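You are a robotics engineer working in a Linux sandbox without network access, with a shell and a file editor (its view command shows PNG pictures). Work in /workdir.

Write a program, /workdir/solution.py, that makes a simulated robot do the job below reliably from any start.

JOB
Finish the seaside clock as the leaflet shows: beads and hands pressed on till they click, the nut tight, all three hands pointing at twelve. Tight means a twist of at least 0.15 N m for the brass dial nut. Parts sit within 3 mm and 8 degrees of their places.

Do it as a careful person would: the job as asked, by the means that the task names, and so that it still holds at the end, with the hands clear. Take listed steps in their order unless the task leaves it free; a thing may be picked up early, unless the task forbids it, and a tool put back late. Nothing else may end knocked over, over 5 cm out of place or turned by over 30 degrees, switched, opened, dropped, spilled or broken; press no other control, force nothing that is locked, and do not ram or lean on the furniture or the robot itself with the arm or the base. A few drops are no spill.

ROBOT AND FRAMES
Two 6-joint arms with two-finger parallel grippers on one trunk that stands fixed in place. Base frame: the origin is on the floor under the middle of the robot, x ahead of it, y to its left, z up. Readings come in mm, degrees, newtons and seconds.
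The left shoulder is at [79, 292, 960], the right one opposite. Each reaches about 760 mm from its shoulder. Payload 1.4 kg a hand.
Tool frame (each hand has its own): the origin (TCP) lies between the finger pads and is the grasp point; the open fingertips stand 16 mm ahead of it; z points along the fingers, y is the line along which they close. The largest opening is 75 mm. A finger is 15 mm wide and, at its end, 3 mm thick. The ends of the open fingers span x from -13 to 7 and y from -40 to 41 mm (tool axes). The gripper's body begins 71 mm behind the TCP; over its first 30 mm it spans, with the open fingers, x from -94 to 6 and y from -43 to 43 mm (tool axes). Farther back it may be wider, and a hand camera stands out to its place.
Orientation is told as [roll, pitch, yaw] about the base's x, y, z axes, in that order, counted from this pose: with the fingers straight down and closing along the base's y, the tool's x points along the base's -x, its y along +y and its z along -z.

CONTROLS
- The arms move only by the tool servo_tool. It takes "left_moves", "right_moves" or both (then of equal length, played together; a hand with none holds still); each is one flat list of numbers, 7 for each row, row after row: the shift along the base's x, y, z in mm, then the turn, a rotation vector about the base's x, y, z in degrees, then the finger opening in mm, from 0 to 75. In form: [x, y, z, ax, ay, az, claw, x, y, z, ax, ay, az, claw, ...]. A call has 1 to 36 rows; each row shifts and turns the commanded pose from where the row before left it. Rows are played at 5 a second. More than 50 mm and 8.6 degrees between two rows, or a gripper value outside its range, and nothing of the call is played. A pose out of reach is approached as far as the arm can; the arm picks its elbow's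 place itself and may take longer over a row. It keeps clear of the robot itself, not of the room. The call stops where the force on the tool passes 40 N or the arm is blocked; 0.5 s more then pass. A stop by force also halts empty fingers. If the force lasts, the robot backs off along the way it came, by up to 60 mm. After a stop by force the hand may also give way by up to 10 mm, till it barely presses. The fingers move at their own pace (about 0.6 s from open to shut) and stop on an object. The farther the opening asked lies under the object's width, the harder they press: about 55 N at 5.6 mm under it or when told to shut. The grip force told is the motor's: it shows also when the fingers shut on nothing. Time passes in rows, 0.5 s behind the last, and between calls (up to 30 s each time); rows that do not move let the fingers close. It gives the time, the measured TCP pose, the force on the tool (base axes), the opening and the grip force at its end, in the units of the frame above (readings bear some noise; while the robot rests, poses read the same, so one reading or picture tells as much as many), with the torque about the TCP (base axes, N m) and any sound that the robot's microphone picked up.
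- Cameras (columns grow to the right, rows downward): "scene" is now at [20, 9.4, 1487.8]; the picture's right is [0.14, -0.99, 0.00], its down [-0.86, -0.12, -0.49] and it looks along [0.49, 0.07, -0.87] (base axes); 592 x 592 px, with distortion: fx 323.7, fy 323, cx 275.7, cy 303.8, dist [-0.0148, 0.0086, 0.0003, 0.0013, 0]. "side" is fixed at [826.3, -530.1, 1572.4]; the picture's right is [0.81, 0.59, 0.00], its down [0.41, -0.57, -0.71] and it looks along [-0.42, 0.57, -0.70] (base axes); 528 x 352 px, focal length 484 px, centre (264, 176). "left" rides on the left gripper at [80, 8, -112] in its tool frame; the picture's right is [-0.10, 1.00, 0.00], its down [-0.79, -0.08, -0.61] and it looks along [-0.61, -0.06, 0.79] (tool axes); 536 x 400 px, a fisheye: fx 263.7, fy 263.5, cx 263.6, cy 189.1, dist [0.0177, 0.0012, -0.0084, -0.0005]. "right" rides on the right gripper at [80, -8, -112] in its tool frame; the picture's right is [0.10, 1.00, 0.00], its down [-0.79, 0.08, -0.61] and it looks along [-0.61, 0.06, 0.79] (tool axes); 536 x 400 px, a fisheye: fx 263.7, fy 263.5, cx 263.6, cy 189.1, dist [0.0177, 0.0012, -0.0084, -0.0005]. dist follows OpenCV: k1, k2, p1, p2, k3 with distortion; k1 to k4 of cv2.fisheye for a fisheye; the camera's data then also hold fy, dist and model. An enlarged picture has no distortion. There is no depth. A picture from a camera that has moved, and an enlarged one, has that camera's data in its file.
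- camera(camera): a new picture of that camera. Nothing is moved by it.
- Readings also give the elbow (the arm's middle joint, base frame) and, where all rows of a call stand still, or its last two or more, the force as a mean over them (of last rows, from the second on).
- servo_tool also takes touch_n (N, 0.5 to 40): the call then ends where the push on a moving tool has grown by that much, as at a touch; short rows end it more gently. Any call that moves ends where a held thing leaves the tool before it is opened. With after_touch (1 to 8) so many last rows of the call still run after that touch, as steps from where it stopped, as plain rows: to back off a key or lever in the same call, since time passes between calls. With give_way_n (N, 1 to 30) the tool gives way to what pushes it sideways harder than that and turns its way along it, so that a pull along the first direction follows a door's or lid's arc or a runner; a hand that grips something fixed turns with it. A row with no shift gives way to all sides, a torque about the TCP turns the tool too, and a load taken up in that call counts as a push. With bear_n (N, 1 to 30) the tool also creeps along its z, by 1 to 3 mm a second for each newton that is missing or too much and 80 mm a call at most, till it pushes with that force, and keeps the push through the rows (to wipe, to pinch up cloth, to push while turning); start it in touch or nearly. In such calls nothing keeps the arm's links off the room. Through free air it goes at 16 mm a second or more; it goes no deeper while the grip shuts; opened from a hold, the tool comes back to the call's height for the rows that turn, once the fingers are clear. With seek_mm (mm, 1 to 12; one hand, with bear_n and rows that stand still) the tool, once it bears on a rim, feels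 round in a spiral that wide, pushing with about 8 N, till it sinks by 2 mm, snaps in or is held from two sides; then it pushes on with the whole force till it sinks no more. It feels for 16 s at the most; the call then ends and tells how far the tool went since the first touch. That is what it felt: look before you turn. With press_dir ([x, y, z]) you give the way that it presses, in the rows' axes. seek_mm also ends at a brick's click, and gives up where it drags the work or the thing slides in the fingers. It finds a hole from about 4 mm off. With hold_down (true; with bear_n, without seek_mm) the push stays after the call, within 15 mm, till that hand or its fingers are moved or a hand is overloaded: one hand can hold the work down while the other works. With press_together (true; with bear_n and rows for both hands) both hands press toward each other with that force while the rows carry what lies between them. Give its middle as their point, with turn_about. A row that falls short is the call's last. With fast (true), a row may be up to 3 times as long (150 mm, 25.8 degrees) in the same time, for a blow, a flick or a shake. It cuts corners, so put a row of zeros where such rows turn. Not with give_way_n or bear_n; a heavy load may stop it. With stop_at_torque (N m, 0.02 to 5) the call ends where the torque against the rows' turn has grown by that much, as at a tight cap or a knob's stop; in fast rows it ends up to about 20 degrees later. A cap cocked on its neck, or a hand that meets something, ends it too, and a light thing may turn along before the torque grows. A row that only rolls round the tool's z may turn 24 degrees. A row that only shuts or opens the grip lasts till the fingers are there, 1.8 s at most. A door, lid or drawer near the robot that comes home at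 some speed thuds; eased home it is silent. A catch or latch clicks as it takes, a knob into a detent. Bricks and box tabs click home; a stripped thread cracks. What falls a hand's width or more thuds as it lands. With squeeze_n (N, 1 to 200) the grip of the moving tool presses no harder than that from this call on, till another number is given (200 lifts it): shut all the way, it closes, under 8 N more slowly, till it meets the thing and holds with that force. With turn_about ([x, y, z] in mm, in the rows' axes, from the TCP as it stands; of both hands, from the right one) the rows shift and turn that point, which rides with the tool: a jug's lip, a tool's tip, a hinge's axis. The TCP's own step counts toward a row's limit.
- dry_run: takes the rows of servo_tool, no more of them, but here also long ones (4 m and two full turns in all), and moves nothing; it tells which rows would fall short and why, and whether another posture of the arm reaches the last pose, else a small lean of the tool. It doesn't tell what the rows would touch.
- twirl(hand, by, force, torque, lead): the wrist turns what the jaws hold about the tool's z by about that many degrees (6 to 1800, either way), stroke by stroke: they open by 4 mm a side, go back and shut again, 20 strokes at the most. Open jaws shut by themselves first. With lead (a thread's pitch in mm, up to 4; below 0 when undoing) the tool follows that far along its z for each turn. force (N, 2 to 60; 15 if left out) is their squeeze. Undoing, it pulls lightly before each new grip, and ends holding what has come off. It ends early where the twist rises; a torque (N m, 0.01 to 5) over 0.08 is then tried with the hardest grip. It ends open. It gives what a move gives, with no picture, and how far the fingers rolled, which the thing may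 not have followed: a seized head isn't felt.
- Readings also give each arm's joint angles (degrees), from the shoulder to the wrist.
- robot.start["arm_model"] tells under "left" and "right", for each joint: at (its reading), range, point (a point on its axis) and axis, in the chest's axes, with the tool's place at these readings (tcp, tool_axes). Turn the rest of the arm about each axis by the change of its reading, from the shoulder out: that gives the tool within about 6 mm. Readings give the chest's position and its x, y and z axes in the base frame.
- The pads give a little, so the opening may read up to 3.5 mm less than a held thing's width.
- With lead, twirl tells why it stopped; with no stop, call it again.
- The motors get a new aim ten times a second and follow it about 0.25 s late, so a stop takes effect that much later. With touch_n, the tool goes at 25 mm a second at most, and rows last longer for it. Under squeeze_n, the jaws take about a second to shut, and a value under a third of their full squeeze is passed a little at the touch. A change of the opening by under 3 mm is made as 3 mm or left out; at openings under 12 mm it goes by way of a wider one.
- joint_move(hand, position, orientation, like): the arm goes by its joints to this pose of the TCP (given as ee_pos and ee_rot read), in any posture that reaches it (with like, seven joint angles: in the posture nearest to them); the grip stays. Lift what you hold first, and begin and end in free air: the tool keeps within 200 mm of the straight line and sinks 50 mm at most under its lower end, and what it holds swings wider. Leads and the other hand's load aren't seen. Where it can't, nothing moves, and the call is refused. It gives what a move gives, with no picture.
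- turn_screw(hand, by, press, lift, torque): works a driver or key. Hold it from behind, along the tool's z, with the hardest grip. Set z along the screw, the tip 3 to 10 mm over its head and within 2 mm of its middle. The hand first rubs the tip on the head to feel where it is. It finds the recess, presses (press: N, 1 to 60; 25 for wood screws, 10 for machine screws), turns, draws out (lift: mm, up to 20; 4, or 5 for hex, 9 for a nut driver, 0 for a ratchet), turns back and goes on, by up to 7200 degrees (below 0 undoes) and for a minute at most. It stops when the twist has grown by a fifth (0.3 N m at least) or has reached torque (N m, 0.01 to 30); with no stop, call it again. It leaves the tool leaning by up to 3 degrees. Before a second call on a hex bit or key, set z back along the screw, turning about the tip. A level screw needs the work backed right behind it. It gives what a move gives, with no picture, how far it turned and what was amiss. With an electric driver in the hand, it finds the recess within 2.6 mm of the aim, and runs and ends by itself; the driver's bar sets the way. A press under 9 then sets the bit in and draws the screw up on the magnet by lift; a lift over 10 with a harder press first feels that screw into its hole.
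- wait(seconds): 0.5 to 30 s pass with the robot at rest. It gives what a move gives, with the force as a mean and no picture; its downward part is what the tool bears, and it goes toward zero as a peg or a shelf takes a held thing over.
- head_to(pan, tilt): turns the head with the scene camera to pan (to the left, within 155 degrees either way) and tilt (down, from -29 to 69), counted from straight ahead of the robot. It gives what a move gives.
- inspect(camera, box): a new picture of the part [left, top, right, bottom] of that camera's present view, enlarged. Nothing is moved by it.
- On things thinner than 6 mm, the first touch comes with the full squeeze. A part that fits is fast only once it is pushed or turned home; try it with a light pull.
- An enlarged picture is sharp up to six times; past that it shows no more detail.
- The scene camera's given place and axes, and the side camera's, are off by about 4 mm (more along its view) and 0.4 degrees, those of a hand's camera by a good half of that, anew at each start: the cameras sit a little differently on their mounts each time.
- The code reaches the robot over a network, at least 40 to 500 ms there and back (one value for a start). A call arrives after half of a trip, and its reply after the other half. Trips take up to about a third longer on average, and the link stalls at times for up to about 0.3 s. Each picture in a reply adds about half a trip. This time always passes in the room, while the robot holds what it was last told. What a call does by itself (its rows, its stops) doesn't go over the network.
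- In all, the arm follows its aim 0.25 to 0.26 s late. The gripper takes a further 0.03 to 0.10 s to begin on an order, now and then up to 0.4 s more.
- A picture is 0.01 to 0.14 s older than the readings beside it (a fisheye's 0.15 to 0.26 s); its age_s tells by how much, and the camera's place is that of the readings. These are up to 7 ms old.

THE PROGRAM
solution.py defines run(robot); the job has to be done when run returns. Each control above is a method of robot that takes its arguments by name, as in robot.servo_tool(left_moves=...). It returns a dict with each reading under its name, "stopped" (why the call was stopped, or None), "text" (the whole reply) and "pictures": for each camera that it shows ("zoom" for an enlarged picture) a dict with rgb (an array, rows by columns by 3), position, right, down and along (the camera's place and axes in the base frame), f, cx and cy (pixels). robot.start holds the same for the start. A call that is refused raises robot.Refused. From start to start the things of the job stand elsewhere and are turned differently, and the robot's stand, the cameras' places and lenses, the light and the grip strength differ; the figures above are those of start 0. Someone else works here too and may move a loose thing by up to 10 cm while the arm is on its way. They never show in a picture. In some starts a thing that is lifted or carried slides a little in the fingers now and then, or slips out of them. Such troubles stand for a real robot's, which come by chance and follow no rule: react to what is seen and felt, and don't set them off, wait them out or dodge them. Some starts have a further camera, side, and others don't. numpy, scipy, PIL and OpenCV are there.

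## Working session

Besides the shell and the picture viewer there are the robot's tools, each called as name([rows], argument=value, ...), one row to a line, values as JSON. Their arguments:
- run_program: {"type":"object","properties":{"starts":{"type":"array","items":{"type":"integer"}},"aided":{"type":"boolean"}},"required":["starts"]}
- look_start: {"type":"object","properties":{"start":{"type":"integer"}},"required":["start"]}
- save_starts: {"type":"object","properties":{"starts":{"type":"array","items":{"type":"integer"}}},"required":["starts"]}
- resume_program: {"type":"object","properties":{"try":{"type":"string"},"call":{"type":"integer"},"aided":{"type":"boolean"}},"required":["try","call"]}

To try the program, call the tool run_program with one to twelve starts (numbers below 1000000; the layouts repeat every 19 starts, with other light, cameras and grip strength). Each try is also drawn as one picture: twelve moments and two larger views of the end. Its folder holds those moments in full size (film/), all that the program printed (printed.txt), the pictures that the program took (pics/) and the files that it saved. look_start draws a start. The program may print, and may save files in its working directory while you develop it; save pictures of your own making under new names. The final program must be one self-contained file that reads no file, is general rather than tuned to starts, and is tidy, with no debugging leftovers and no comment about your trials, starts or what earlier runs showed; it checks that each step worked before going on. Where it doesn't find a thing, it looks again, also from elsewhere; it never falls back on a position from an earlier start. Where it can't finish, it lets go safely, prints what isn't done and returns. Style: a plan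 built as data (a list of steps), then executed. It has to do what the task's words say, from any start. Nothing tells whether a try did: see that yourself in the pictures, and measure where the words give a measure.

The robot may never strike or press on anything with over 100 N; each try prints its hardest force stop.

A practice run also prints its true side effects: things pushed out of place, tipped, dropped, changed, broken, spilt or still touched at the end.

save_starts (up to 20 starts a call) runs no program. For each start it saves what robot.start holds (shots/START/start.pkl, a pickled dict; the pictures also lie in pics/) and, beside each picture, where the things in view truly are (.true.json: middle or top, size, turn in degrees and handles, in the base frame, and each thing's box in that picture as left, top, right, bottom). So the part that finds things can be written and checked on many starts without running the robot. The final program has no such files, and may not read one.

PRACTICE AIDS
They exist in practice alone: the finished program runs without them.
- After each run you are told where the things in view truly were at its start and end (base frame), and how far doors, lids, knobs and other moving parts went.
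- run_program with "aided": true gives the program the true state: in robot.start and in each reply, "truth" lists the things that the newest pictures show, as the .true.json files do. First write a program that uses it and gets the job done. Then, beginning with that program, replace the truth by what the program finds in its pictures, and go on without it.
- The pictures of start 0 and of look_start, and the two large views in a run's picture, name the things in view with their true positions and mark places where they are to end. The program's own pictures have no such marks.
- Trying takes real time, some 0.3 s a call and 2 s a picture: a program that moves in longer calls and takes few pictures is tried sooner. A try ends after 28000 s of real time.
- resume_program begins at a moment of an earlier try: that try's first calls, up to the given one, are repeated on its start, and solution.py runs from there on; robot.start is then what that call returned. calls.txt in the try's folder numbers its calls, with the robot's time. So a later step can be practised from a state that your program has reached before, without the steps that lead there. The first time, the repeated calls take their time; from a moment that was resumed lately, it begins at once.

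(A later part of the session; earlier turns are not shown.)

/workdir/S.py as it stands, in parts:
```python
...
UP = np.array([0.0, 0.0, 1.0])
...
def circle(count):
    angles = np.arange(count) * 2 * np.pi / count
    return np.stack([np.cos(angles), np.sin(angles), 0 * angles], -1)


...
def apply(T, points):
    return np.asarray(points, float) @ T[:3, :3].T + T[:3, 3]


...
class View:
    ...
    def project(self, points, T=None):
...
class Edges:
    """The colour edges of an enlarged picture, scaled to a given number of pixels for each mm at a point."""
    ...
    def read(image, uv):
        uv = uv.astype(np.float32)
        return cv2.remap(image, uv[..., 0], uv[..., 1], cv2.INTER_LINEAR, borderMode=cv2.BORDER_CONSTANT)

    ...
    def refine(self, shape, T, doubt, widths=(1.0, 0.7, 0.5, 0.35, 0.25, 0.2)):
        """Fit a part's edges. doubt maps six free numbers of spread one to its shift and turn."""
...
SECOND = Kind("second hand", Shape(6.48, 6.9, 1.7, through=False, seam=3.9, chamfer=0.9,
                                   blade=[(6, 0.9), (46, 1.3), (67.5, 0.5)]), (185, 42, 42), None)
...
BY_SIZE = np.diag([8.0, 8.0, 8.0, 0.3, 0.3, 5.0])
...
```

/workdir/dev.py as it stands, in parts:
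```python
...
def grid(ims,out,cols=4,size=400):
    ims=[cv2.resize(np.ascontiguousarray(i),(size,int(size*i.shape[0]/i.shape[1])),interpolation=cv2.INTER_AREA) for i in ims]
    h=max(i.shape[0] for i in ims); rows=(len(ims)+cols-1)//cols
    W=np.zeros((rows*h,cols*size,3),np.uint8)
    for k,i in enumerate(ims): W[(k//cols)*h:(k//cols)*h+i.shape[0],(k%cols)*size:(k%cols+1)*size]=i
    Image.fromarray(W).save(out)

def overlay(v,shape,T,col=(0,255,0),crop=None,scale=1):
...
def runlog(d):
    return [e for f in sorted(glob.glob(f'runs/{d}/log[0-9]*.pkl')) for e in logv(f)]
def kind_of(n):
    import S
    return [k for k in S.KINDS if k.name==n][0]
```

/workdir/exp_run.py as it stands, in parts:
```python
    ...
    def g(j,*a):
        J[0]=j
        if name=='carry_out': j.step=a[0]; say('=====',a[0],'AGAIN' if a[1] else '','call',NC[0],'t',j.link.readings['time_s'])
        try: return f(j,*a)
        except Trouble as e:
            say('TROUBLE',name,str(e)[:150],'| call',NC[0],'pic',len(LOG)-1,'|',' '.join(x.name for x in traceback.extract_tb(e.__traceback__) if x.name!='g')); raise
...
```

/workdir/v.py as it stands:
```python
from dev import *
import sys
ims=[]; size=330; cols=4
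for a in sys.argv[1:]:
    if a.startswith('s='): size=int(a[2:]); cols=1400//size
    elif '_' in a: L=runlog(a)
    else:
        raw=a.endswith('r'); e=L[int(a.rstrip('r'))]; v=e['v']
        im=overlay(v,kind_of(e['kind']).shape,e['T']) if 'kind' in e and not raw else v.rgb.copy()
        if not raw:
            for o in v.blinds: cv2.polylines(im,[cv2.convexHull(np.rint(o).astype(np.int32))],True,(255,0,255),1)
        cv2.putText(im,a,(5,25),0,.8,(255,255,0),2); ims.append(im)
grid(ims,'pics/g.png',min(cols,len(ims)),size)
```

```bash
cd /workdir; for s in 38 42 45 46; do echo "## $s"; grep -n -E "TROUBLE|END|twist|off_twelve|DIAL MOVED|PEER|RELAY" runs/019_start$s/log.txt | cut -c1-230; done
```

```text
## 38
150:TROUBLE carry_out the yellow bead does not sit on the pin at 9 | call 255 pic 97 | carry_out click seated
433:way right cost 35.2 hd 13 tilt 44 pinch None RELAY to right 2.6s
448:way left cost 14.9 hd 302 tilt 44 pinch None RELAY to left 2.8s
519:TROUBLE carry_out the part slipped from the left hand | call 778 pic 295 | carry_out thread travel trace _send
638: twist 0.36
666: off_twelve 381 3.7
671: off_twelve 385 1.8
679: off_twelve 389 2.2
707: off_twelve 405 1.4
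716: off_twelve 409 0.0
742:TROUBLE carry_out the second hand does not sit on the arbor | call 1183 pic 423 | carry_out click seated
756: PEER_AT call 1219
758: PEER_AT call 1221
760: PEER_AT call 1223
762: PEER_AT call 1225
763: PEER_AT call 1227
764:TROUBLE carry_out the left arm was stopped: left hand out of reach, approached as far as the arm can | call 1229 pic 455 | carry_out fetch find searches peer_at travel trace _send
775: PEER_AT call 1263
777: PEER_AT call 1265
779: PEER_AT call 1267
781: PEER_AT call 1269
782: PEER_AT call 1271
783: PEER_AT call 1274
784:TROUBLE carry_out the left arm was stopped: left hand out of reach, approached as far as the arm can | call 1275 pic 487 | carry_out fetch find searches peer_at travel trace _send
786:TROUBLE recover the left arm was stopped: left hand out of reach, approached as far as the arm can | call 1278 pic 487 | recover use travel trace _send
788:TROUBLE recover the left arm was stopped: left hand out of reach, approached as far as the arm can | call 1281 pic 487 | recover use travel trace _send
790:TROUBLE recover the left arm was stopped: left hand out of reach, approached as far as the arm can | call 1284 pic 487 | recover use travel trace _send
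792:TROUBLE recover the left arm was stopped: left hand out of reach, approached as far as the arm can | call 1287 pic 487 | recover use travel trace _send
794:TROUBLE recover the left arm was stopped: left hand out of reach, approached as far as the arm can | call 1290 pic 487 | recover use travel trace _send
796:TROUBLE recover the left arm was stopped: left hand out of reach, approached as far as the arm can | call 1293 pic 487 | recover use travel trace _send
797:END call 1293 cpu 121
## 42
37:TROUBLE carry_out the red bead does not sit on the pin at 12 | call 80 pic 38 | carry_out click seated
58:TROUBLE carry_out the red bead does not sit on the pin at 12 | call 120 pic 57 | carry_out click seated
286: PEER_AT call 481
287:TROUBLE carry_out the right arm was stopped: right hand out of reach, approached as far as the arm can | call 482 pic 207 | carry_out fetch find searches peer_at travel trace _send
301: PEER_AT call 518
303: PEER_AT call 520
304:TROUBLE carry_out the right arm was stopped: right hand out of reach, approached as far as the arm can | call 521 pic 236 | carry_out fetch find searches peer_at travel trace _send
306:TROUBLE recover the right arm was stopped: right hand out of reach, approached as far as the arm can | call 524 pic 236 | recover use travel trace _send
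308:TROUBLE recover the right arm was stopped: right hand out of reach, approached as far as the arm can | call 527 pic 236 | recover use travel trace _send
310:TROUBLE recover the right arm was stopped: right hand out of reach, approached as far as the arm can | call 530 pic 236 | recover use travel trace _send
312:TROUBLE recover the right arm was stopped: right hand out of reach, approached as far as the arm can | call 533 pic 236 | recover use travel trace _send
314:TROUBLE recover the right arm was stopped: right hand out of reach, approached as far as the arm can | call 536 pic 236 | recover use travel trace _send
316:TROUBLE recover the right arm was stopped: right hand out of reach, approached as far as the arm can | call 539 pic 236 | recover use travel trace _send
318:TROUBLE recover the right arm was stopped: right hand out of reach, approached as far as the arm can | call 542 pic 236 | recover use travel trace _send
319:END call 542 cpu 77
## 45
51:TROUBLE carry_out the red bead does not sit on the pin at 12 | call 125 pic 44 | carry_out click seated
475: sight 270 True [ 0.6 -0.4 -2.2  0.4  0.6 -0. ] DIAL MOVED [ 6.1 -3.7  0.   0.   0.  -0.1]
495: sight 281 True [ 0.1  0.2 -0.2 -0.1  0.1 -0. ] DIAL MOVED [-7.   6.4  0.   0.   0.   0.5]
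497:TROUBLE carry_out the nut has shifted in the fingers | call 816 pic 282 | carry_out thread
619:  sight 354 True [ 1.8 -2.7  0.6  0.1 -0.4  1.4] DIAL MOVED [ 1.  -0.8  0.   0.   0.   1.6]
622: twist 0.41
640: sight 365 True [ 0.1  0.3 -1.1 -0.3  0.1 -0. ] DIAL MOVED [ 6.8 -3.1  0.   0.   0.  -0.1]
653: off_twelve 373 12.7
658: off_twelve 377 1.7
666: off_twelve 381 0.9
692: off_twelve 396 0.5
697:  sight 397 True [-3.7  1.7  0.5  0.  -0.1  0.3] DIAL MOVED [-4.4  2.4  0.   0.   0.   0.4]
700: off_twelve 400 0.5
711:TROUBLE carry_out the fingers did not shut on the second hand | call 1214 pic 405 | carry_out fetch pick shut_on
730:TROUBLE carry_out the fingers did not shut on the second hand | call 1258 pic 423 | carry_out fetch pick shut_on
738:way right cost 9.0 hd 44 tilt 36 pinch 0 RELAY to right 2.2s
758:way right cost 9.1 hd 34 tilt 36 pinch 0 RELAY to right 2.7s
761:way right cost 14.1 hd -24 tilt 32 pinch None RELAY to right 2.5s
769:way right cost 4.8 hd -26 tilt 28 pinch None RELAY to right 2.4s
786:way right cost 5.0 hd -6 tilt 32 pinch None RELAY to right 2.4s
801:way right cost 37.4 hd -10 tilt 44 pinch None RELAY to right 2.4s
830:TROUBLE carry_out the second hand does not sit on the arbor | call 1418 pic 476 | carry_out click seated
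849:TROUBLE carry_out the fingers did not shut on the second hand | call 1462 pic 494 | carry_out fetch pick shut_on
868:TROUBLE carry_out the fingers did not shut on the second hand | call 1506 pic 512 | carry_out fetch pick shut_on
880:way right cost 5.5 hd 10 tilt 32 pinch None RELAY to right 3.2s
909:TROUBLE carry_out the right arm was stopped: stopped in row 1 (right hand): the force on the tool passed its limit at 41 N (the readings are from after the stop); the c | call 1585 pic 539 | carry_out fetch pick shut_on grip _
927:TROUBLE carry_out the right arm was stopped: stopped in row 2 (right hand): the force on the tool passed its limit at 44 N (the readings are from after the stop); the c | call 1624 pic 556 | carry_out fetch pick settle drive _
943:TROUBLE carry_out the right arm was stopped: stopped in row 2 (right hand): the force on the tool passed its limit at 44 N (the readings are from after the stop); the c | call 1658 pic 572 | carry_out fetch pick settle drive _
946:END call 1673 cpu 167
## 46
46:TROUBLE carry_out the red bead does not sit on the pin at 12 | call 120 pic 44 | carry_out click seated
134:way left cost 37.9 hd -80 tilt 44 pinch None RELAY to left 3.1s
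144:way left cost 14.4 hd 80 tilt -32 pinch None RELAY to left 3.2s
447:way right cost 6.8 hd -68 tilt 12 pinch None RELAY to left 1.9s
627: twist 0.35
655: off_twelve 372 1.1
665: off_twelve 376 1.4
691: off_twelve 391 1.0
701: off_twelve 395 3.4
711:way left cost 5.3 hd 0 tilt 32 pinch None RELAY to left 2.8s
719:way left cost 4.2 hd -0 tilt 28 pinch None RELAY to left 2.7s
730: sight 406 True [ 0.  -0.  -2.1  0.  -0.   0.1] DIAL MOVED [-7.   1.8  0.   0.   0.   1.9]
747:TROUBLE carry_out the second hand does not sit on the arbor | call 1251 pic 417 | carry_out click seated
759:way left cost 6.9 hd 3 tilt 28 pinch None RELAY to left 2.8s
763:way right cost 38.7 hd 24 tilt 44 pinch None RELAY to right 2.7s
769: PEER_AT call 1292
771: PEER_AT call 1294
773: PEER_AT call 1296
775: PEER_AT call 1298
777: PEER_AT call 1300
779: PEER_AT call 1303
780:TROUBLE carry_out the left arm was stopped: left hand out of reach, approached as far as the arm can | call 1304 pic 452 | carry_out fetch find searches peer_at travel trace _send
782:TROUBLE recover the left arm was stopped: left hand out of reach, approached as far as the arm can | call 1307 pic 452 | recover use travel trace _send
784:TROUBLE recover the left arm was stopped: left hand out of reach, approached as far as the arm can | call 1310 pic 452 | recover use travel trace _send
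786:TROUBLE recover the left arm was stopped: left hand out of reach, approached as far as the arm can | call 1313 pic 452 | recover use travel trace _send
788:TROUBLE recover the left arm was stopped: left hand out of reach, approached as far as the arm can | call 1316 pic 452 | recover use travel trace _send
790:TROUBLE recover the left arm was stopped: left hand out of reach, approached as far as the arm can | call 1319 pic 452 | recover use travel trace _send
792:TROUBLE recover the left arm was stopped: left hand out of reach, approached as far as the arm can | call 1322 pic 452 | recover use travel trace _send
794:TROUBLE recover the left arm was stopped: left hand out of reach, approached as far as the arm can | call 1325 pic 452 | recover use travel trace _send
795:END call 1325 cpu 131
```

```bash
cd /workdir && for s in 38 42 45 46; do d=runs/019_start$s; ls $d/pics | wc -l; stat -c '%y %n' $d/solution.py $d/log.txt $d/film.png $d/calls.txt $d/pics/$(ls -t $d/pics | tail -1) $d/pics/$(ls -t $d/pics | head -1); done; ls runs/019_start42/pics | head -20; sed -n '100,112p' runs/019_start42/calls.txt | cut -c1-200; for d in runs/01[4-8]*; do stat -c '%y %n' $d/film.png; done
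```

```text
1004
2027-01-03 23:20:19.899744066 +0000 runs/019_start38/solution.py
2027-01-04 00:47:13.528139321 +0000 runs/019_start38/log.txt
1970-01-01 00:00:00.000000000 +0000 runs/019_start38/film.png
1970-01-01 00:00:00.000000000 +0000 runs/019_start38/calls.txt
1970-01-01 00:00:00.000000000 +0000 runs/019_start38/pics/993_zoom.png
1970-01-01 00:00:00.000000000 +0000 runs/019_start38/pics/000_left.json
498
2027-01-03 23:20:20.643269768 +0000 runs/019_start42/solution.py
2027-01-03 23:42:49.376362846 +0000 runs/019_start42/log.txt
1970-01-01 00:00:00.000000000 +0000 runs/019_start42/film.png
1970-01-01 00:00:00.000000000 +0000 runs/019_start42/calls.txt
1970-01-01 00:00:00.000000000 +0000 runs/019_start42/pics/564_zoom.png
1970-01-01 00:00:00.000000000 +0000 runs/019_start42/pics/000_left.json
1218
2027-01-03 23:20:19.666316999 +0000 runs/019_start45/solution.py
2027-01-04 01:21:23.298942715 +0000 runs/019_start45/log.txt
1970-01-01 00:00:00.000000000 +0000 runs/019_start45/film.png
1970-01-01 00:00:00.000000000 +0000 runs/019_start45/calls.txt
1970-01-01 00:00:00.000000000 +0000 runs/019_start45/pics/999_zoom.png
1970-01-01 00:00:00.000000000 +0000 runs/019_start45/pics/000_left.json
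926
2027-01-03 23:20:20.487604316 +0000 runs/019_start46/solution.py
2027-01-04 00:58:43.603673581 +0000 runs/019_start46/log.txt
1970-01-01 00:00:00.000000000 +0000 runs/019_start46/film.png
1970-01-01 00:00:00.000000000 +0000 runs/019_start46/calls.txt
1970-01-01 00:00:00.000000000 +0000 runs/019_start46/pics/999_zoom.png
1970-01-01 00:00:00.000000000 +0000 runs/019_start46/pics/000_left.json
000_left.json
000_left.png
000_right.json
000_right.png
000_scene.json
000_scene.png
000_side.json
000_side.png
003_zoom.json
003_zoom.png
006_zoom.json
006_zoom.png
008_zoom.json
008_zoom.png
013_zoom.json
013_zoom.png
015_zoom.json
015_zoom.png
017_zoom.json
017_zoom.png
100 122.3 s inspect
101 122.6 s inspect
102 122.8 s inspect
103 124.3 s servo_tool
104 125.3 s servo_tool
105 126.3 s servo_tool
106 127.3 s servo_tool
107 128.3 s servo_tool
108 129.3 s servo_tool
109 130.3 s servo_tool
110 131.3 s servo_tool
111 132.3 s servo_tool
112 133.5 s servo_tool
1970-01-01 00:00:00.000000000 +0000 runs/014_start19/film.png
1970-01-01 00:00:00.000000000 +0000 runs/014_start22/film.png
1970-01-01 00:00:00.000000000 +0000 runs/014_start24/film.png
1970-01-01 00:00:00.000000000 +0000 runs/014_start29/film.png
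1970-01-01 00:00:00.000000000 +0000 runs/014_start31/film.png
1970-01-01 00:00:00.000000000 +0000 runs/014_start37/film.png
1970-01-01 00:00:00.000000000 +0000 runs/015_start0/film.png
1970-01-01 00:00:00.000000000 +0000 runs/015_start1/film.png
1970-01-01 00:00:00.000000000 +0000 runs/015_start3/film.png
1970-01-01 00:00:00.000000000 +0000 runs/015_start5/film.png
1970-01-01 00:00:00.000000000 +0000 runs/016_start0/film.png
1970-01-01 00:00:00.000000000 +0000 runs/016_start5/film.png
1970-01-01 00:00:00.000000000 +0000 runs/016_start6/film.png
1970-01-01 00:00:00.000000000 +0000 runs/017_start0/film.png
1970-01-01 00:00:00.000000000 +0000 runs/018_start0/film.png
1970-01-01 00:00:00.000000000 +0000 runs/018_start5/film.png
```

```bash
cd /workdir && sed -n '135,160p;505,530p;720,756p' runs/019_start38/log.txt | cut -c1-180; python3 v.py 019_start38 95 97 422 423 019_start42 36 38 55 57 019_start45 42 44 019_start46 42 44 s=340
```

```text
 press 3 [-1.8  0.4  2.4] [-1.25, -0.41, 4.27]
 sight 90 True [ 0.8 -0.2  0.7 -0.1 -0.1  0.1] 
 refit 91 0.58 [ 0.1  0.   0.  -0.1 -0.4  0. ] tool [ 6.8 -0.3 17.9] w 17.2
 press 0 [-0.3 -0.   3.7] [1.34, -0.27, -1.74]
 settle True 2 [ 0.4  0.1 -0.2]
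 sight 92 True [-0.8 -0.  -0.4 -0.   0.1 -0.2] 
 settle True 0 [-0.5  0.1 -0.6]
 press 3 [-1.2  0.3  0.7] [-0.57, -1.01, 4.28]
 sight 93 True [ 0.6  0.   0.4 -0.1 -0.1  0. ] 
 refit 94 0.49 [ 0.4 -0.2 -0.3 -0.1 -0.   0. ] tool [ 8.3 -0.3 15.3] w 17.2
 press 0 [-0.   0.   1.6] [-1.28, -0.61, -0.08]
CLICK call 252
  sight 95 True [-0.3  0.2 -0.4  0.1  0.1  0.1] 
  refit 97 0.51 [ 0.2  0.2  0.7 -0.  -0.9  0. ] tool [ 8.4 -0.1 15.4] w 28.9
 on_post None
TROUBLE carry_out the yellow bead does not sit on the pin at 9 | call 255 pic 97 | carry_out click seated
RECOVER call 255
 note c0.95 n0.81 w0.76 w0.73 w0.71 p0.70 p0.69 y0.66 p0.66 w0.66/179 p0.66 m0.61 s0.60 y0.60 h0.60
===== the yellow bead on the pin at 9 AGAIN call 270 t 301.6
 sight 108 True [-0.8 -0.5  0.5  0.1 -0.1  0.1] 
 refit 110 0.70 [ 0.1  0.   0.6 -0.3 -0.8 -0. ] tool [ 8.6 -0.  36.2] w 28.9
on_post [ 0.1  0.   0.8 -0.4 -0.8 -0. ]
CLICK call 274
  sight 111 True [-0.  0.  0.  0.  0.  0.] 
  refit 113 0.70 [ 0.1  0.1  0.2 -0.3 -0.8 -0. ] tool [ 8.6 -0.  36.2] w 28.9
 on_post [ 0.1  0.1  0.8 -0.4 -0.8 -0. ]
 press 0 [0.8 0.2 0.1] [-3.16, 1.35, -0.23]
 sight 290 True [-0.4  0.3 -0.7  0.1  0.1  0. ] 
 refit 292 0.70 [ 0.2  0.6 -1.2 -0.3 -0.3 -0.1] tool [ 6.9  0.1 36.7] w 45.6
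on_post [ 0.3  0.5 -0.6 -0.3 -0.3 -0.1]
===== the nut on the arbor  call 768 t 833.7
find nut s0.81 lean0 hd-48 [261.3 257.4 751. ]
way left cost 2.0 hd -42 tilt 0 pinch None direct 1.1s
 correct 0.6
examine 293 nut s0.81 lean0 hd-48 [261.3 257.4 751. ] -> nut s0.55 lean0 hd-128 [259.7 257.4 751. ]
settle True 1 [ 0.7 -0.2 -0.5]
refit 294 0.50 [ 0.7 -0.4  0.   0.   0.  -0. ] tool [ 0.9 -0.1 17.6] w 35.9
refit 295 0.47 [ 0.1  0.  -0.   0.1  0.   0. ] tool [ 1.  -0.1 17.6] w 21.1
THREAD call 777
 STOPPED stopped in row 8 (left hand): the held thing left the tool; the commanded pose is now the measured one
TROUBLE carry_out the part slipped from the left hand | call 778 pic 295 | carry_out thread travel trace _send
RECOVER call 778
 note n0.70 s0.61 m0.61 y0.60 h0.60
===== the nut on the arbor AGAIN call 793 t 855.1
 sight 306 True [-0.6 -0.1 -0.3  0.   0.1 -0.1] 
 refit 308 0.06 [-0.   0.1 -0.9  0.5  0.7  0. ] tool [11.9 -0.7 57.6] w 35.9
on_post None
find nut s0.70 lean0 hd-38 [340.  206.  773.4]
way right cost 4.3 hd 76 tilt 36 pinch None direct 1.1s
 correct -1.7
examine 309 nut s0.70 lean0 hd-38 [340.  206.  773.4] -> nut s0.57 lean0 hd-121 [339.2 211.  773.4]
settle False 4 [1.4 1.9 2.6]
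===== the second hand on the arbor  call 1158 t 1496.3
find second hand s0.61 lean0 hd7 [385.3 317.7 759. ]
way left cost 0.5 hd 7 tilt 12 pinch None direct 0.6s
 correct 9.4
examine 413 second hand s0.61 lean0 hd7 [385.3 317.7 759. ] -> second hand s0.53 lean0 hd12 [391.4 319.  759. ]
settle True 1 [-0.5  0.1  0.2]
refit 414 0.33 [ 0.5 -0.3  0.3 -0.  -0.1 -0.1] tool [ 2.2 -0.5 18.5] w 24.6
refit 415 0.35 [-0.8 -0.   0.1 -0.  -0.1 -0. ] tool [ 2.7 -0.4 18.3] w 11.7
THREAD call 1167
 sight 416 True [ 0.1 -1.2 -2.7 -0.  -0.  -0.2] 
 refit 417 0.54 [-0.5 -0.1  0.8 -1.8  2.1 -0. ] tool [ 3.  -0.5 17.4] w 11.7
 settle True 1 [-0.3  0.1  0.8]
 sight 418 True [ 0.6  0.2 -0.2 -0.  -0.  -0. ] 
 settle True 2 [ 0.6 -0.   0.8]
 press 3 [-1.3  1.7 25.3] [1.92, -0.38, 5.54]
 sight 419 True [ 0.1 -0.1  0.5 -0.  -0.1  0.1] 
 refit 420 0.48 [-0.6 -0.1  0.5  0.7  2.6 -0.1] tool [ 3.5 -0.6 16.8] w 11.7
 press 0 [-0.7  1.4 26.4] [-1.45, 1.06, 0.89]
CLICK call 1180
  sight 421 True [-0.3  0.2 -0.4  0.1  0.1 -0.1] 
  refit 423 0.05 [ 0.  -0.7  1.8 -0.2 -0.3 -0. ] tool [ 1.  -3.6 15.5] w 23.8
 on_post None
TROUBLE carry_out the second hand does not sit on the arbor | call 1183 pic 423 | carry_out click seated
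RECOVER call 1183
 note y0.60 s0.53
===== the second hand on the arbor AGAIN call 1198 t 1530.1
 sight 434 True [-1.3  0.8 -0.2 -0.   0.   0.2] 
 refit 436 -0.00 [-0.1 -0.8  1.5  0.5  0.3  0. ] tool [ 5.2 -2.3 34.4] w 24.6
on_post None
find second hand s0.53 lean0 hd12 [384.3 318.5 759. ]
way left cost 0.6 hd 12 tilt 12 pinch None direct 0.7s
examine 437 second hand s0.53 lean0 hd12 [384.3 318.5 759. ] -> None
 note y0.60
 note y0.60
 note y0.60
 note y0.60
 PEER_AT call 1219
```

View /workdir/pics/g.png

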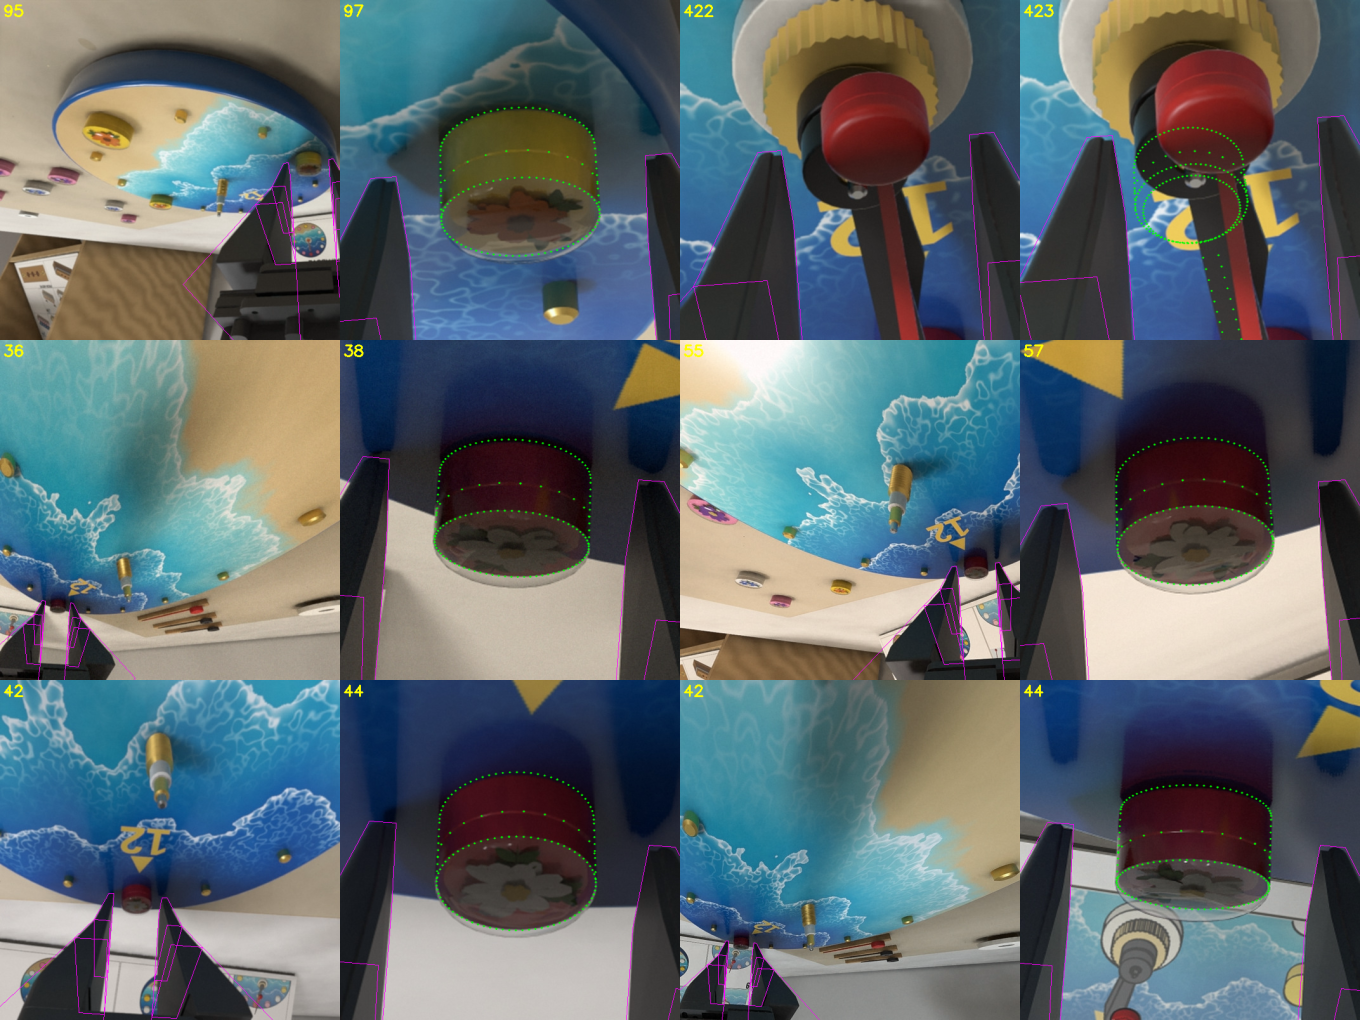

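```bash
cd /workdir && sed -n '703,712p;812,831p' runs/019_start45/log.txt | cut -c1-180; echo; sed -n '706,748p' runs/019_start46/log.txt | cut -c1-180; python3 v.py 019_start38 413 417 420 421r 019_start45 404 405 473 476 019_start46 399 409 414 417 s=340
```

```text
on_post [-0.  -0.  -0.5  0.1 -0.5 -0. ]
===== the second hand on the arbor  call 1205 t 1469.0
find second hand s0.65 lean0 hd-9 [491.2  53.5 759. ]
way left cost 2.4 hd -27 tilt 24 pinch None direct 0.7s
 correct 9.5
examine 404 second hand s0.65 lean0 hd-9 [491.2  53.5 759. ] -> second hand s0.53 lean0 hd-3 [494.6  50.6 759. ]
settle True 3 [ 0.9 -0.4  0.2]
refit 405 0.43 [ 1.5  0.4  0.2  0.1  0.1 -0. ] tool [ 5.1  0.9 18.3] w 25.2
TROUBLE carry_out the fingers did not shut on the second hand | call 1214 pic 405 | carry_out fetch pick shut_on
RECOVER call 1214
refit 466 0.53 [-0.1 -1.  -0.  -0.   0.2  0. ] tool [ 3.5 -1.7 20.8] w 24.4
settle False 4 [0.2 1.  2.2]
refit 467 0.52 [ 0.3 -0.7 -0.  -0.   0.2  0. ] tool [ 3.5 -1.7 20.7] w 24.4
refit 468 0.54 [ 1.   1.7 -0.1  0.   0.1 -0.1] tool [ 4.3  0.4 20.5] w 11.6
THREAD call 1391
 sight 469 True [-0.5 -0.3 -0.9 -0.   0.  -0. ] 
 refit 470 0.56 [-0.1  0.  -0.  -0.7  2.6 -0.2] tool [ 4.4  0.4 20.5] w 11.6
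 settle False 4 [2.3 1.  0.6]
 sight 471 True [ 0.1  0.2 -0.2 -0.   0.   0.1] 
 settle False 10 [2.2 1.1 0.3]
 press 3 [-0.2 -0.1 25.8] [-3.77, -1.24, 3.42]
 sight 472 True [ 0.3  0.3  0.6  0.1 -0.1 -0. ] 
 refit 473 0.66 [-0.1 -0.1 -0.1 -0.3 -0.1  0. ] tool [ 4.5  0.4 20.5] w 11.6
 press 0 [ 0.6  0.7 27.7] [-4.56, -2.09, -0.35]
CLICK call 1415
  sight 474 True [-0.4 -0.2 -0.4 -0.   0.1 -0. ] 
  refit 476 0.01 [ 0.2 -1.8  0.5  0.2  0.4 -0. ] tool [ 3.3 -1.7 16.1] w 23.6
 on_post None
TROUBLE carry_out the second hand does not sit on the arbor | call 1418 pic 476 | carry_out click seated
RECOVER call 1418

find second hand s0.62 lean0 hd10 [398.1 260.2 759. ]
way left cost 0.7 hd 1 tilt 12 pinch None direct 0.7s
 correct 1.3
examine 399 second hand s0.62 lean0 hd10 [398.1 260.2 759. ] -> second hand s0.51 lean38 hd27 [396.7 261.1 763. ]
find second hand s0.51 lean38 hd27 [395.8 261.2 763. ]
way left cost 5.3 hd 0 tilt 32 pinch None RELAY to left 2.8s
 correct 5.4
examine 400 second hand s0.51 lean38 hd27 [395.8 261.2 763. ] -> second hand s0.43 lean0 hd10 [405.3 262.1 759. ]
find second hand s0.43 lean0 hd10 [397.8 262.6 759. ]
way left cost 0.7 hd 1 tilt 12 pinch None direct 0.7s
 correct -2.8
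examine 401 second hand s0.43 lean0 hd10 [397.8 262.6 759. ] -> second hand s0.52 lean35 hd18 [399.5 261.1 762.7]
find second hand s0.52 lean35 hd18 [401.6 261.  762.7]
way left cost 4.2 hd -0 tilt 28 pinch None RELAY to left 2.7s
 correct 3.1
examine 402 second hand s0.52 lean35 hd18 [401.6 261.  762.7] -> second hand s0.45 lean0 hd10 [405.6 260.9 759. ]
find second hand s0.45 lean0 hd10 [401.8 261.2 759. ]
way left cost 0.7 hd 1 tilt 12 pinch None direct 0.7s
 correct 1.3
examine 403 second hand s0.45 lean0 hd10 [401.8 261.2 759. ] -> second hand s0.52 lean0 hd10 [403.7 260.5 759. ]
settle True 1 [-0.  -0.  -0.6]
refit 404 0.43 [ 0.6  0.5  0.2  0.   0.  -0.1] tool [ 2.3  0.6 17.8] w 24.9
refit 405 0.28 [ 0.6 -0.4  0.1  0.   0.1 -0. ] tool [ 1.7 -0.9 18.1] w 11.8
THREAD call 1220
 sight 406 True [ 0.  -0.  -2.1  0.  -0.   0.1] DIAL MOVED [-7.   1.8  0.   0.   0.   1.9]
 refit 407 0.46 [-0.6  0.1  0.3 -0.5  2.2 -0. ] tool [ 2.2 -0.8 17.7] w 11.8
 settle False 4 [1.  0.1 1.4]
 sight 408 True [ 0.1 -0.2 -0.4 -0.   0.   0. ] 
 settle False 10 [ 1.5 -0.9  2. ]
 press 3 [-0.8  1.  24.3] [-0.93, -0.17, 3.14]
 sight 409 True [ 0.1 -0.3  0.7 -0.  -0.1 -0.1] 
 refit 410 0.29 [-0.5 -0.1  0.4 -0.1  0.9  0. ] tool [ 2.6 -0.9 17.2] w 11.8
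 refit 411 0.29 [-0.8 -0.2 -3.7 -1.   4.5 -0.9] tool [ 2.  -1.  21.2] w 11.8
 refit 412 0.39 [-2.  -0.7 -9.2 -0.6  6.2 -0. ] tool [ 5.1 -1.5 26.4] w 11.8
 refit 413 0.43 [-0.1 -0.  -0.3 -0.2 -7.7  0.4] tool [ 3.1 -0.8 17.6] w 11.8
 refit 414 0.20 [-1.  -0.6 -5.9  1.   2.4 -1.7] tool [ 5.9 -1.4 22.4] w 11.8
 press 0 [-0.3  0.3 25.4] [-1.99, 0.85, -0.09]
CLICK call 1248
  sight 415 True [-0.5  0.3 -0.5  0.1  0.1 -0. ] 
  refit 417 0.10 [-0.  -0.2 -0.7 -0.1 -0.1 -0. ] tool [ 1.1 -1.6 16.8] w 23.8
 on_post None
TROUBLE carry_out the second hand does not sit on the arbor | call 1251 pic 417 | carry_out click seated
RECOVER call 1251
```

View /workdir/pics/g.png

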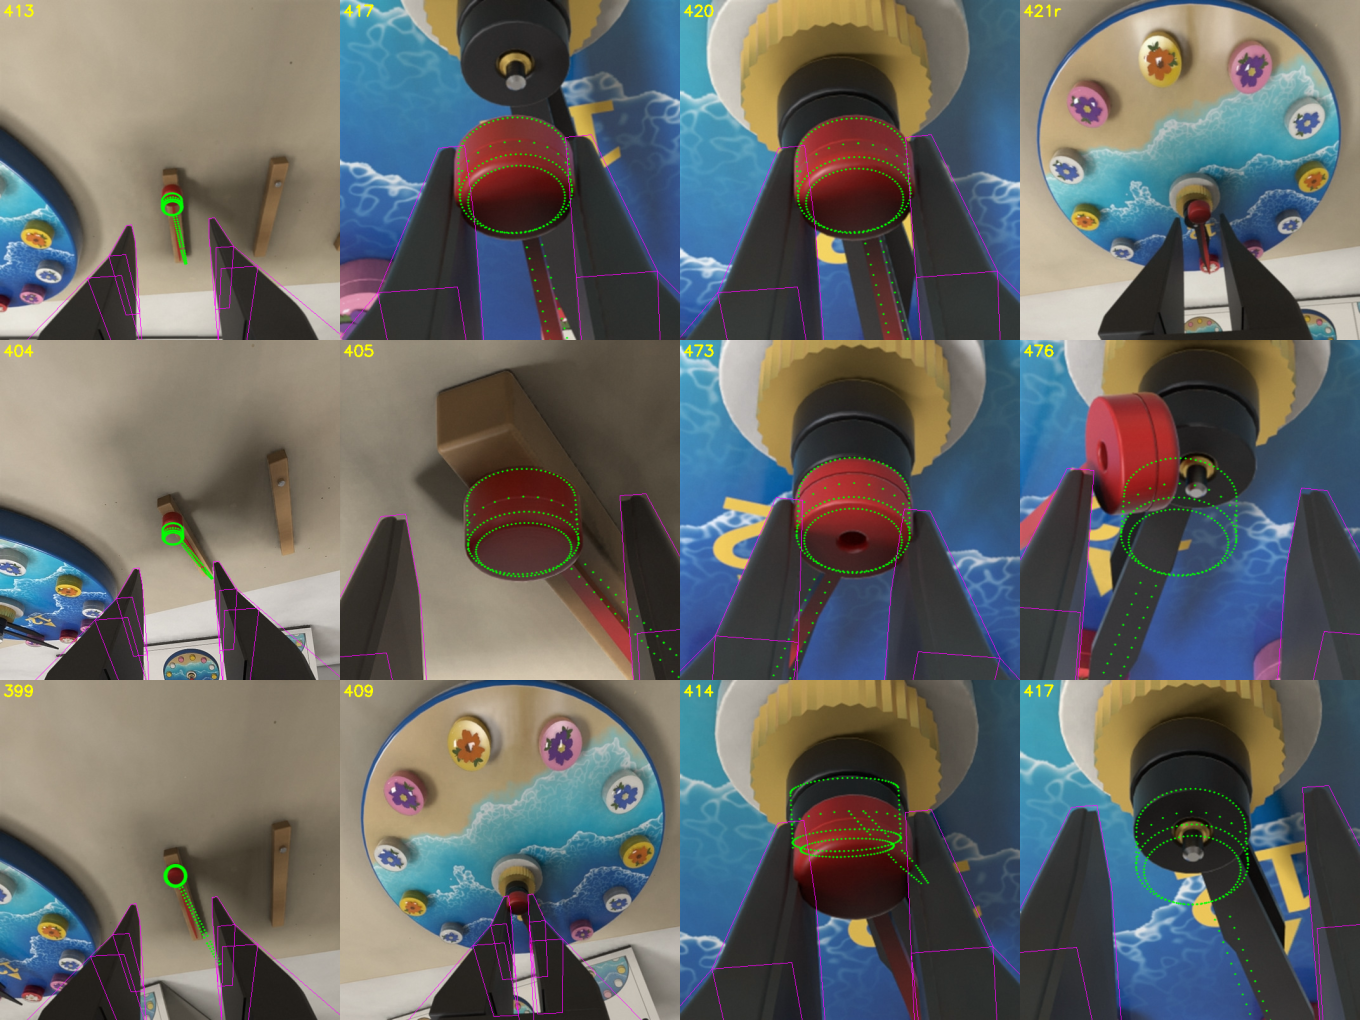

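```bash
cd /workdir && cat > t8.py <<'E'
from dev import *
from S import *
ims=[]
for d,ks in (('019_start38',(417,420,423)),('019_start45',(473,)),('019_start46',(410,417))):
    L=runlog(d)
    for k in ks:
        e=L[k]; v=e['v']
        D=[x['dial'] for x in L[k:] if 'dial' in x][0]
        im=cv2.resize(v.rgb,None,fx=2,fy=2,interpolation=cv2.INTER_CUBIC); im=np.uint8(255*(im/255)**.6)
        for r,z,c in ((1.3,30.8,(0,255,0)),(6.8,26.6,(255,255,0)),(6.8,20.8,(0,255,255))):
            for u in (v.project(apply(D,circle(30)*r+UP*z))+.5)*2-.5: cv2.circle(im,tuple(np.rint(u).astype(int).tolist()),2,c,-1)
        h=im.shape[0]; ims.append(im[0 if k==417 and '38' in d else h//8:][:h*3//4,h//8:h*7//8])
grid(ims,'pics/g.png',3,460)
E
python3 t8.py
```

```text
(no output)
```

View /workdir/pics/g.png

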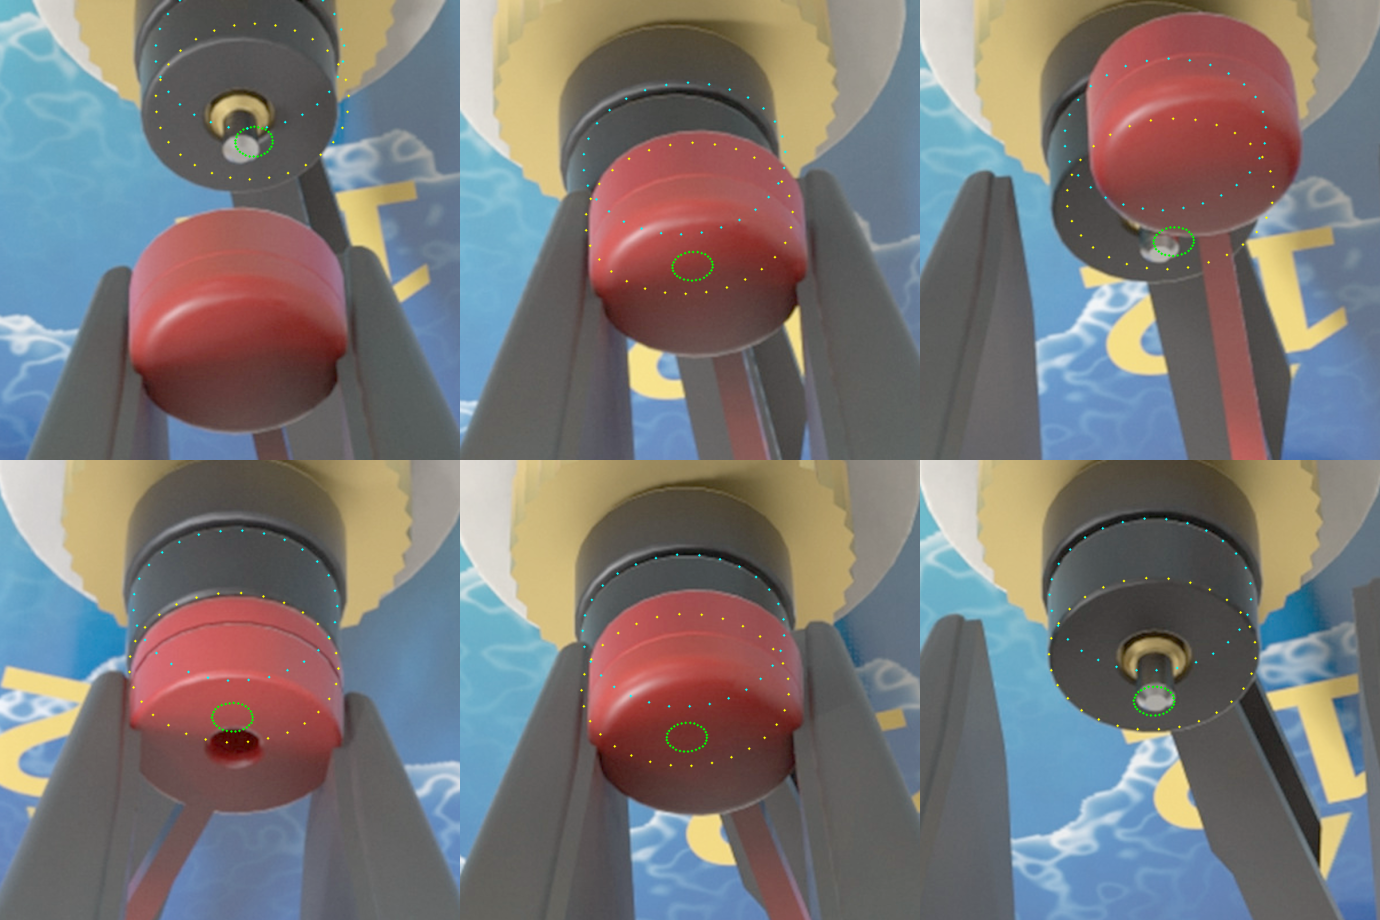

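```bash
cd /workdir && cat > t9.py <<'E'
from dev import *
from S import *
import re,sys,collections
np.set_printoptions(suppress=True,precision=1,linewidth=250)
for d in sys.argv[1:]:
    L=runlog(d); lines=open(f'runs/{d}/log.txt').read().split('\n'); out=collections.defaultdict(list); corr=0
    for i,l in enumerate(lines):
        if l.startswith(' correct'): corr+=float(l.split()[1])
        if 'sight' in l: corr=0
        m=re.match(r'( *)refit (\d+) ([\d.]+).* w ([\d.]+)',l)
        if not m or float(m[3])<.3: continue
        e=L[int(m[2])]; sh=kind_of(e['kind']).shape.hub; v=e['v']
        post=lines[i+1].strip().startswith('on_post'); op=float(m[4])>2*sh.radius+5
        if m[1] and not post: continue
        if not op: continue
        T=Edges(v,e['T'][:3,3],8).refine(sh,e['T'],BY_SIZE,(0.7,0.5,0.35,0.35,0.25,0.25))
        dz=T[2,3]-e['T'][2,3]
        out[('post ' if post else 'pick ')+e['kind'].split()[-1 if 'bead' in e['kind'] else 0]].append((dz,corr))
    print(d)
    for k in sorted(out):
        a=np.array(out[k])
        print('  ',k,len(a),'%.1f sd %.1f'%(a[:,0].mean(),a[:,0].std()) if k[1]=='o' else ' '.join('%.1f(%.1f)'%tuple(x) for x in a[:14]))
E
python3 t9.py 019_start38 019_start42 019_start45 019_start46 018_start5
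```

```text
019_start38
   pick bead 17 1.7(-2.6) -0.7(0.0) 2.2(-3.1) 1.1(-5.6) 1.2(-1.0) 0.3(-3.0) 0.2(-3.0) 1.6(-3.4) 1.3(-3.4) 0.6(-1.4) 0.7(-2.5) 1.2(-1.7) 1.7(-1.7) 1.0(-4.8)
   pick collar 1 0.7(0.0)
   pick hour 1 1.9(0.0)
   pick minute 2 2.6(1.5) 2.4(1.5)
   pick nut 3 0.3(0.6) 0.9(-1.7) 0.6(-1.7)
   pick second 1 4.7(9.4)
   post bead 37 0.2 sd 0.6
   post collar 1 0.3 sd 0.0
   post hour 4 0.5 sd 0.8
   post minute 3 1.7 sd 0.9
   post nut 17 0.6 sd 0.5
019_start42
   pick bead 7 -0.4(0.0) -0.1(0.0) 1.8(0.0) 1.5(-2.6) -0.1(-0.4) 1.2(-1.2) 1.2(0.0)
   post bead 25 0.3 sd 0.6
019_start45
   pick bead 13 -0.5(0.0) 1.2(-0.1) 1.3(-0.5) 0.1(0.0) -0.7(-1.5) 0.4(-1.7) 0.9(-0.6) -0.3(-1.0) 0.4(-0.7) 1.5(0.0) 1.5(0.0) 1.2(-0.3) 0.2(0.0)
   pick collar 1 -0.9(0.0)
   pick hour 2 1.9(5.6) 1.9(5.6)
   pick minute 1 0.1(2.9)
   pick nut 2 1.1(0.0) 0.2(0.0)
   pick second 33 2.0(9.5) 3.7(7.7) 3.3(7.7) 4.0(7.7) 2.8(7.7) 0.8(1.9) 0.8(1.9) 0.4(1.9) 0.8(1.9) -2.2(0.8) -2.8(0.8) -1.0(0.1) 0.3(3.4) 0.2(3.4)
   post bead 37 0.7 sd 0.6
   post collar 1 -0.5 sd 0.0
   post hour 4 0.3 sd 0.3
   post minute 3 1.1 sd 0.7
   post nut 17 0.4 sd 0.4
019_start46
   pick bead 16 -0.6(0.0) -0.5(0.0) 0.6(0.0) -0.1(0.0) 0.4(-3.2) -2.3(-0.8) 0.8(-1.4) 0.5(-0.8) 0.6(-1.1) 0.6(0.0) -0.9(1.0) 0.9(0.0) 0.6(0.0) -0.1(0.0)
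   pick collar 2 0.4(0.0) 0.1(0.0)
   pick hour 1 1.7(0.0)
   pick minute 1 1.3(0.3)
   pick nut 1 -0.1(0.0)
   pick second 1 3.3(8.3)
   post bead 37 0.6 sd 0.7
   post collar 1 0.7 sd 0.0
   post hour 3 0.9 sd 0.7
   post minute 3 1.5 sd 0.9
   post nut 17 0.2 sd 0.5
018_start5
   pick collar 1 -0.3(0.3)
   pick hour 1 0.1(1.9)
   pick minute 1 0.9(2.7)
   pick nut 1 1.2(-0.5)
   pick second 2 -3.3(1.8) -2.9(1.8)
   post collar 1 0.3 sd 0.0
   post hour 4 0.0 sd 0.3
   post minute 3 0.8 sd 0.9
   post nut 22 0.1 sd 0.3
```

```bash
cd /workdir && cat > t8.py <<'E'
from dev import *
from S import *
ims=[]
for d,ks in (('019_start38',(413,414,415)),('019_start45',(404,405)),('019_start46',(404,))):
    L=runlog(d)
    for k in ks:
        e=L[k]; v=e['v']; v.rgb=np.uint8(255*(v.rgb/255)**.7)
        print(k,e['tool'][:3,3].round(1),e['T'][:3,3].round(1),v.rgb.shape,v.f)
        ims.append(overlay(v,SECOND.shape.hub,e['T'],crop=2.6,scale=2))
grid(ims,'pics/g.png',3,460)
E
python3 t8.py
```

```text
413 [384.  317.3 806. ] [391.4 319.  759. ] (536, 536, 3) [420.9 420.9]
414 [390.3 319.  777.9] [391.9 318.7 759.3] (536, 536, 3) [1999.5 1999.5]
415 [390.1 319.  777.8] [391.2 318.7 759.4] (536, 536, 3) [1999.5 1999.5]
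404 [488.7  55.4 808.3] [494.6  50.6 759. ] (536, 536, 3) [415.5 415.5]
405 [493.1  51.5 778. ] [496.1  51.  759.2] (536, 536, 3) [1999.5 1999.5]
404 [402.7 260.5 777.1] [404.3 261.1 759.2] (536, 536, 3) [1999.5 1999.5]
```

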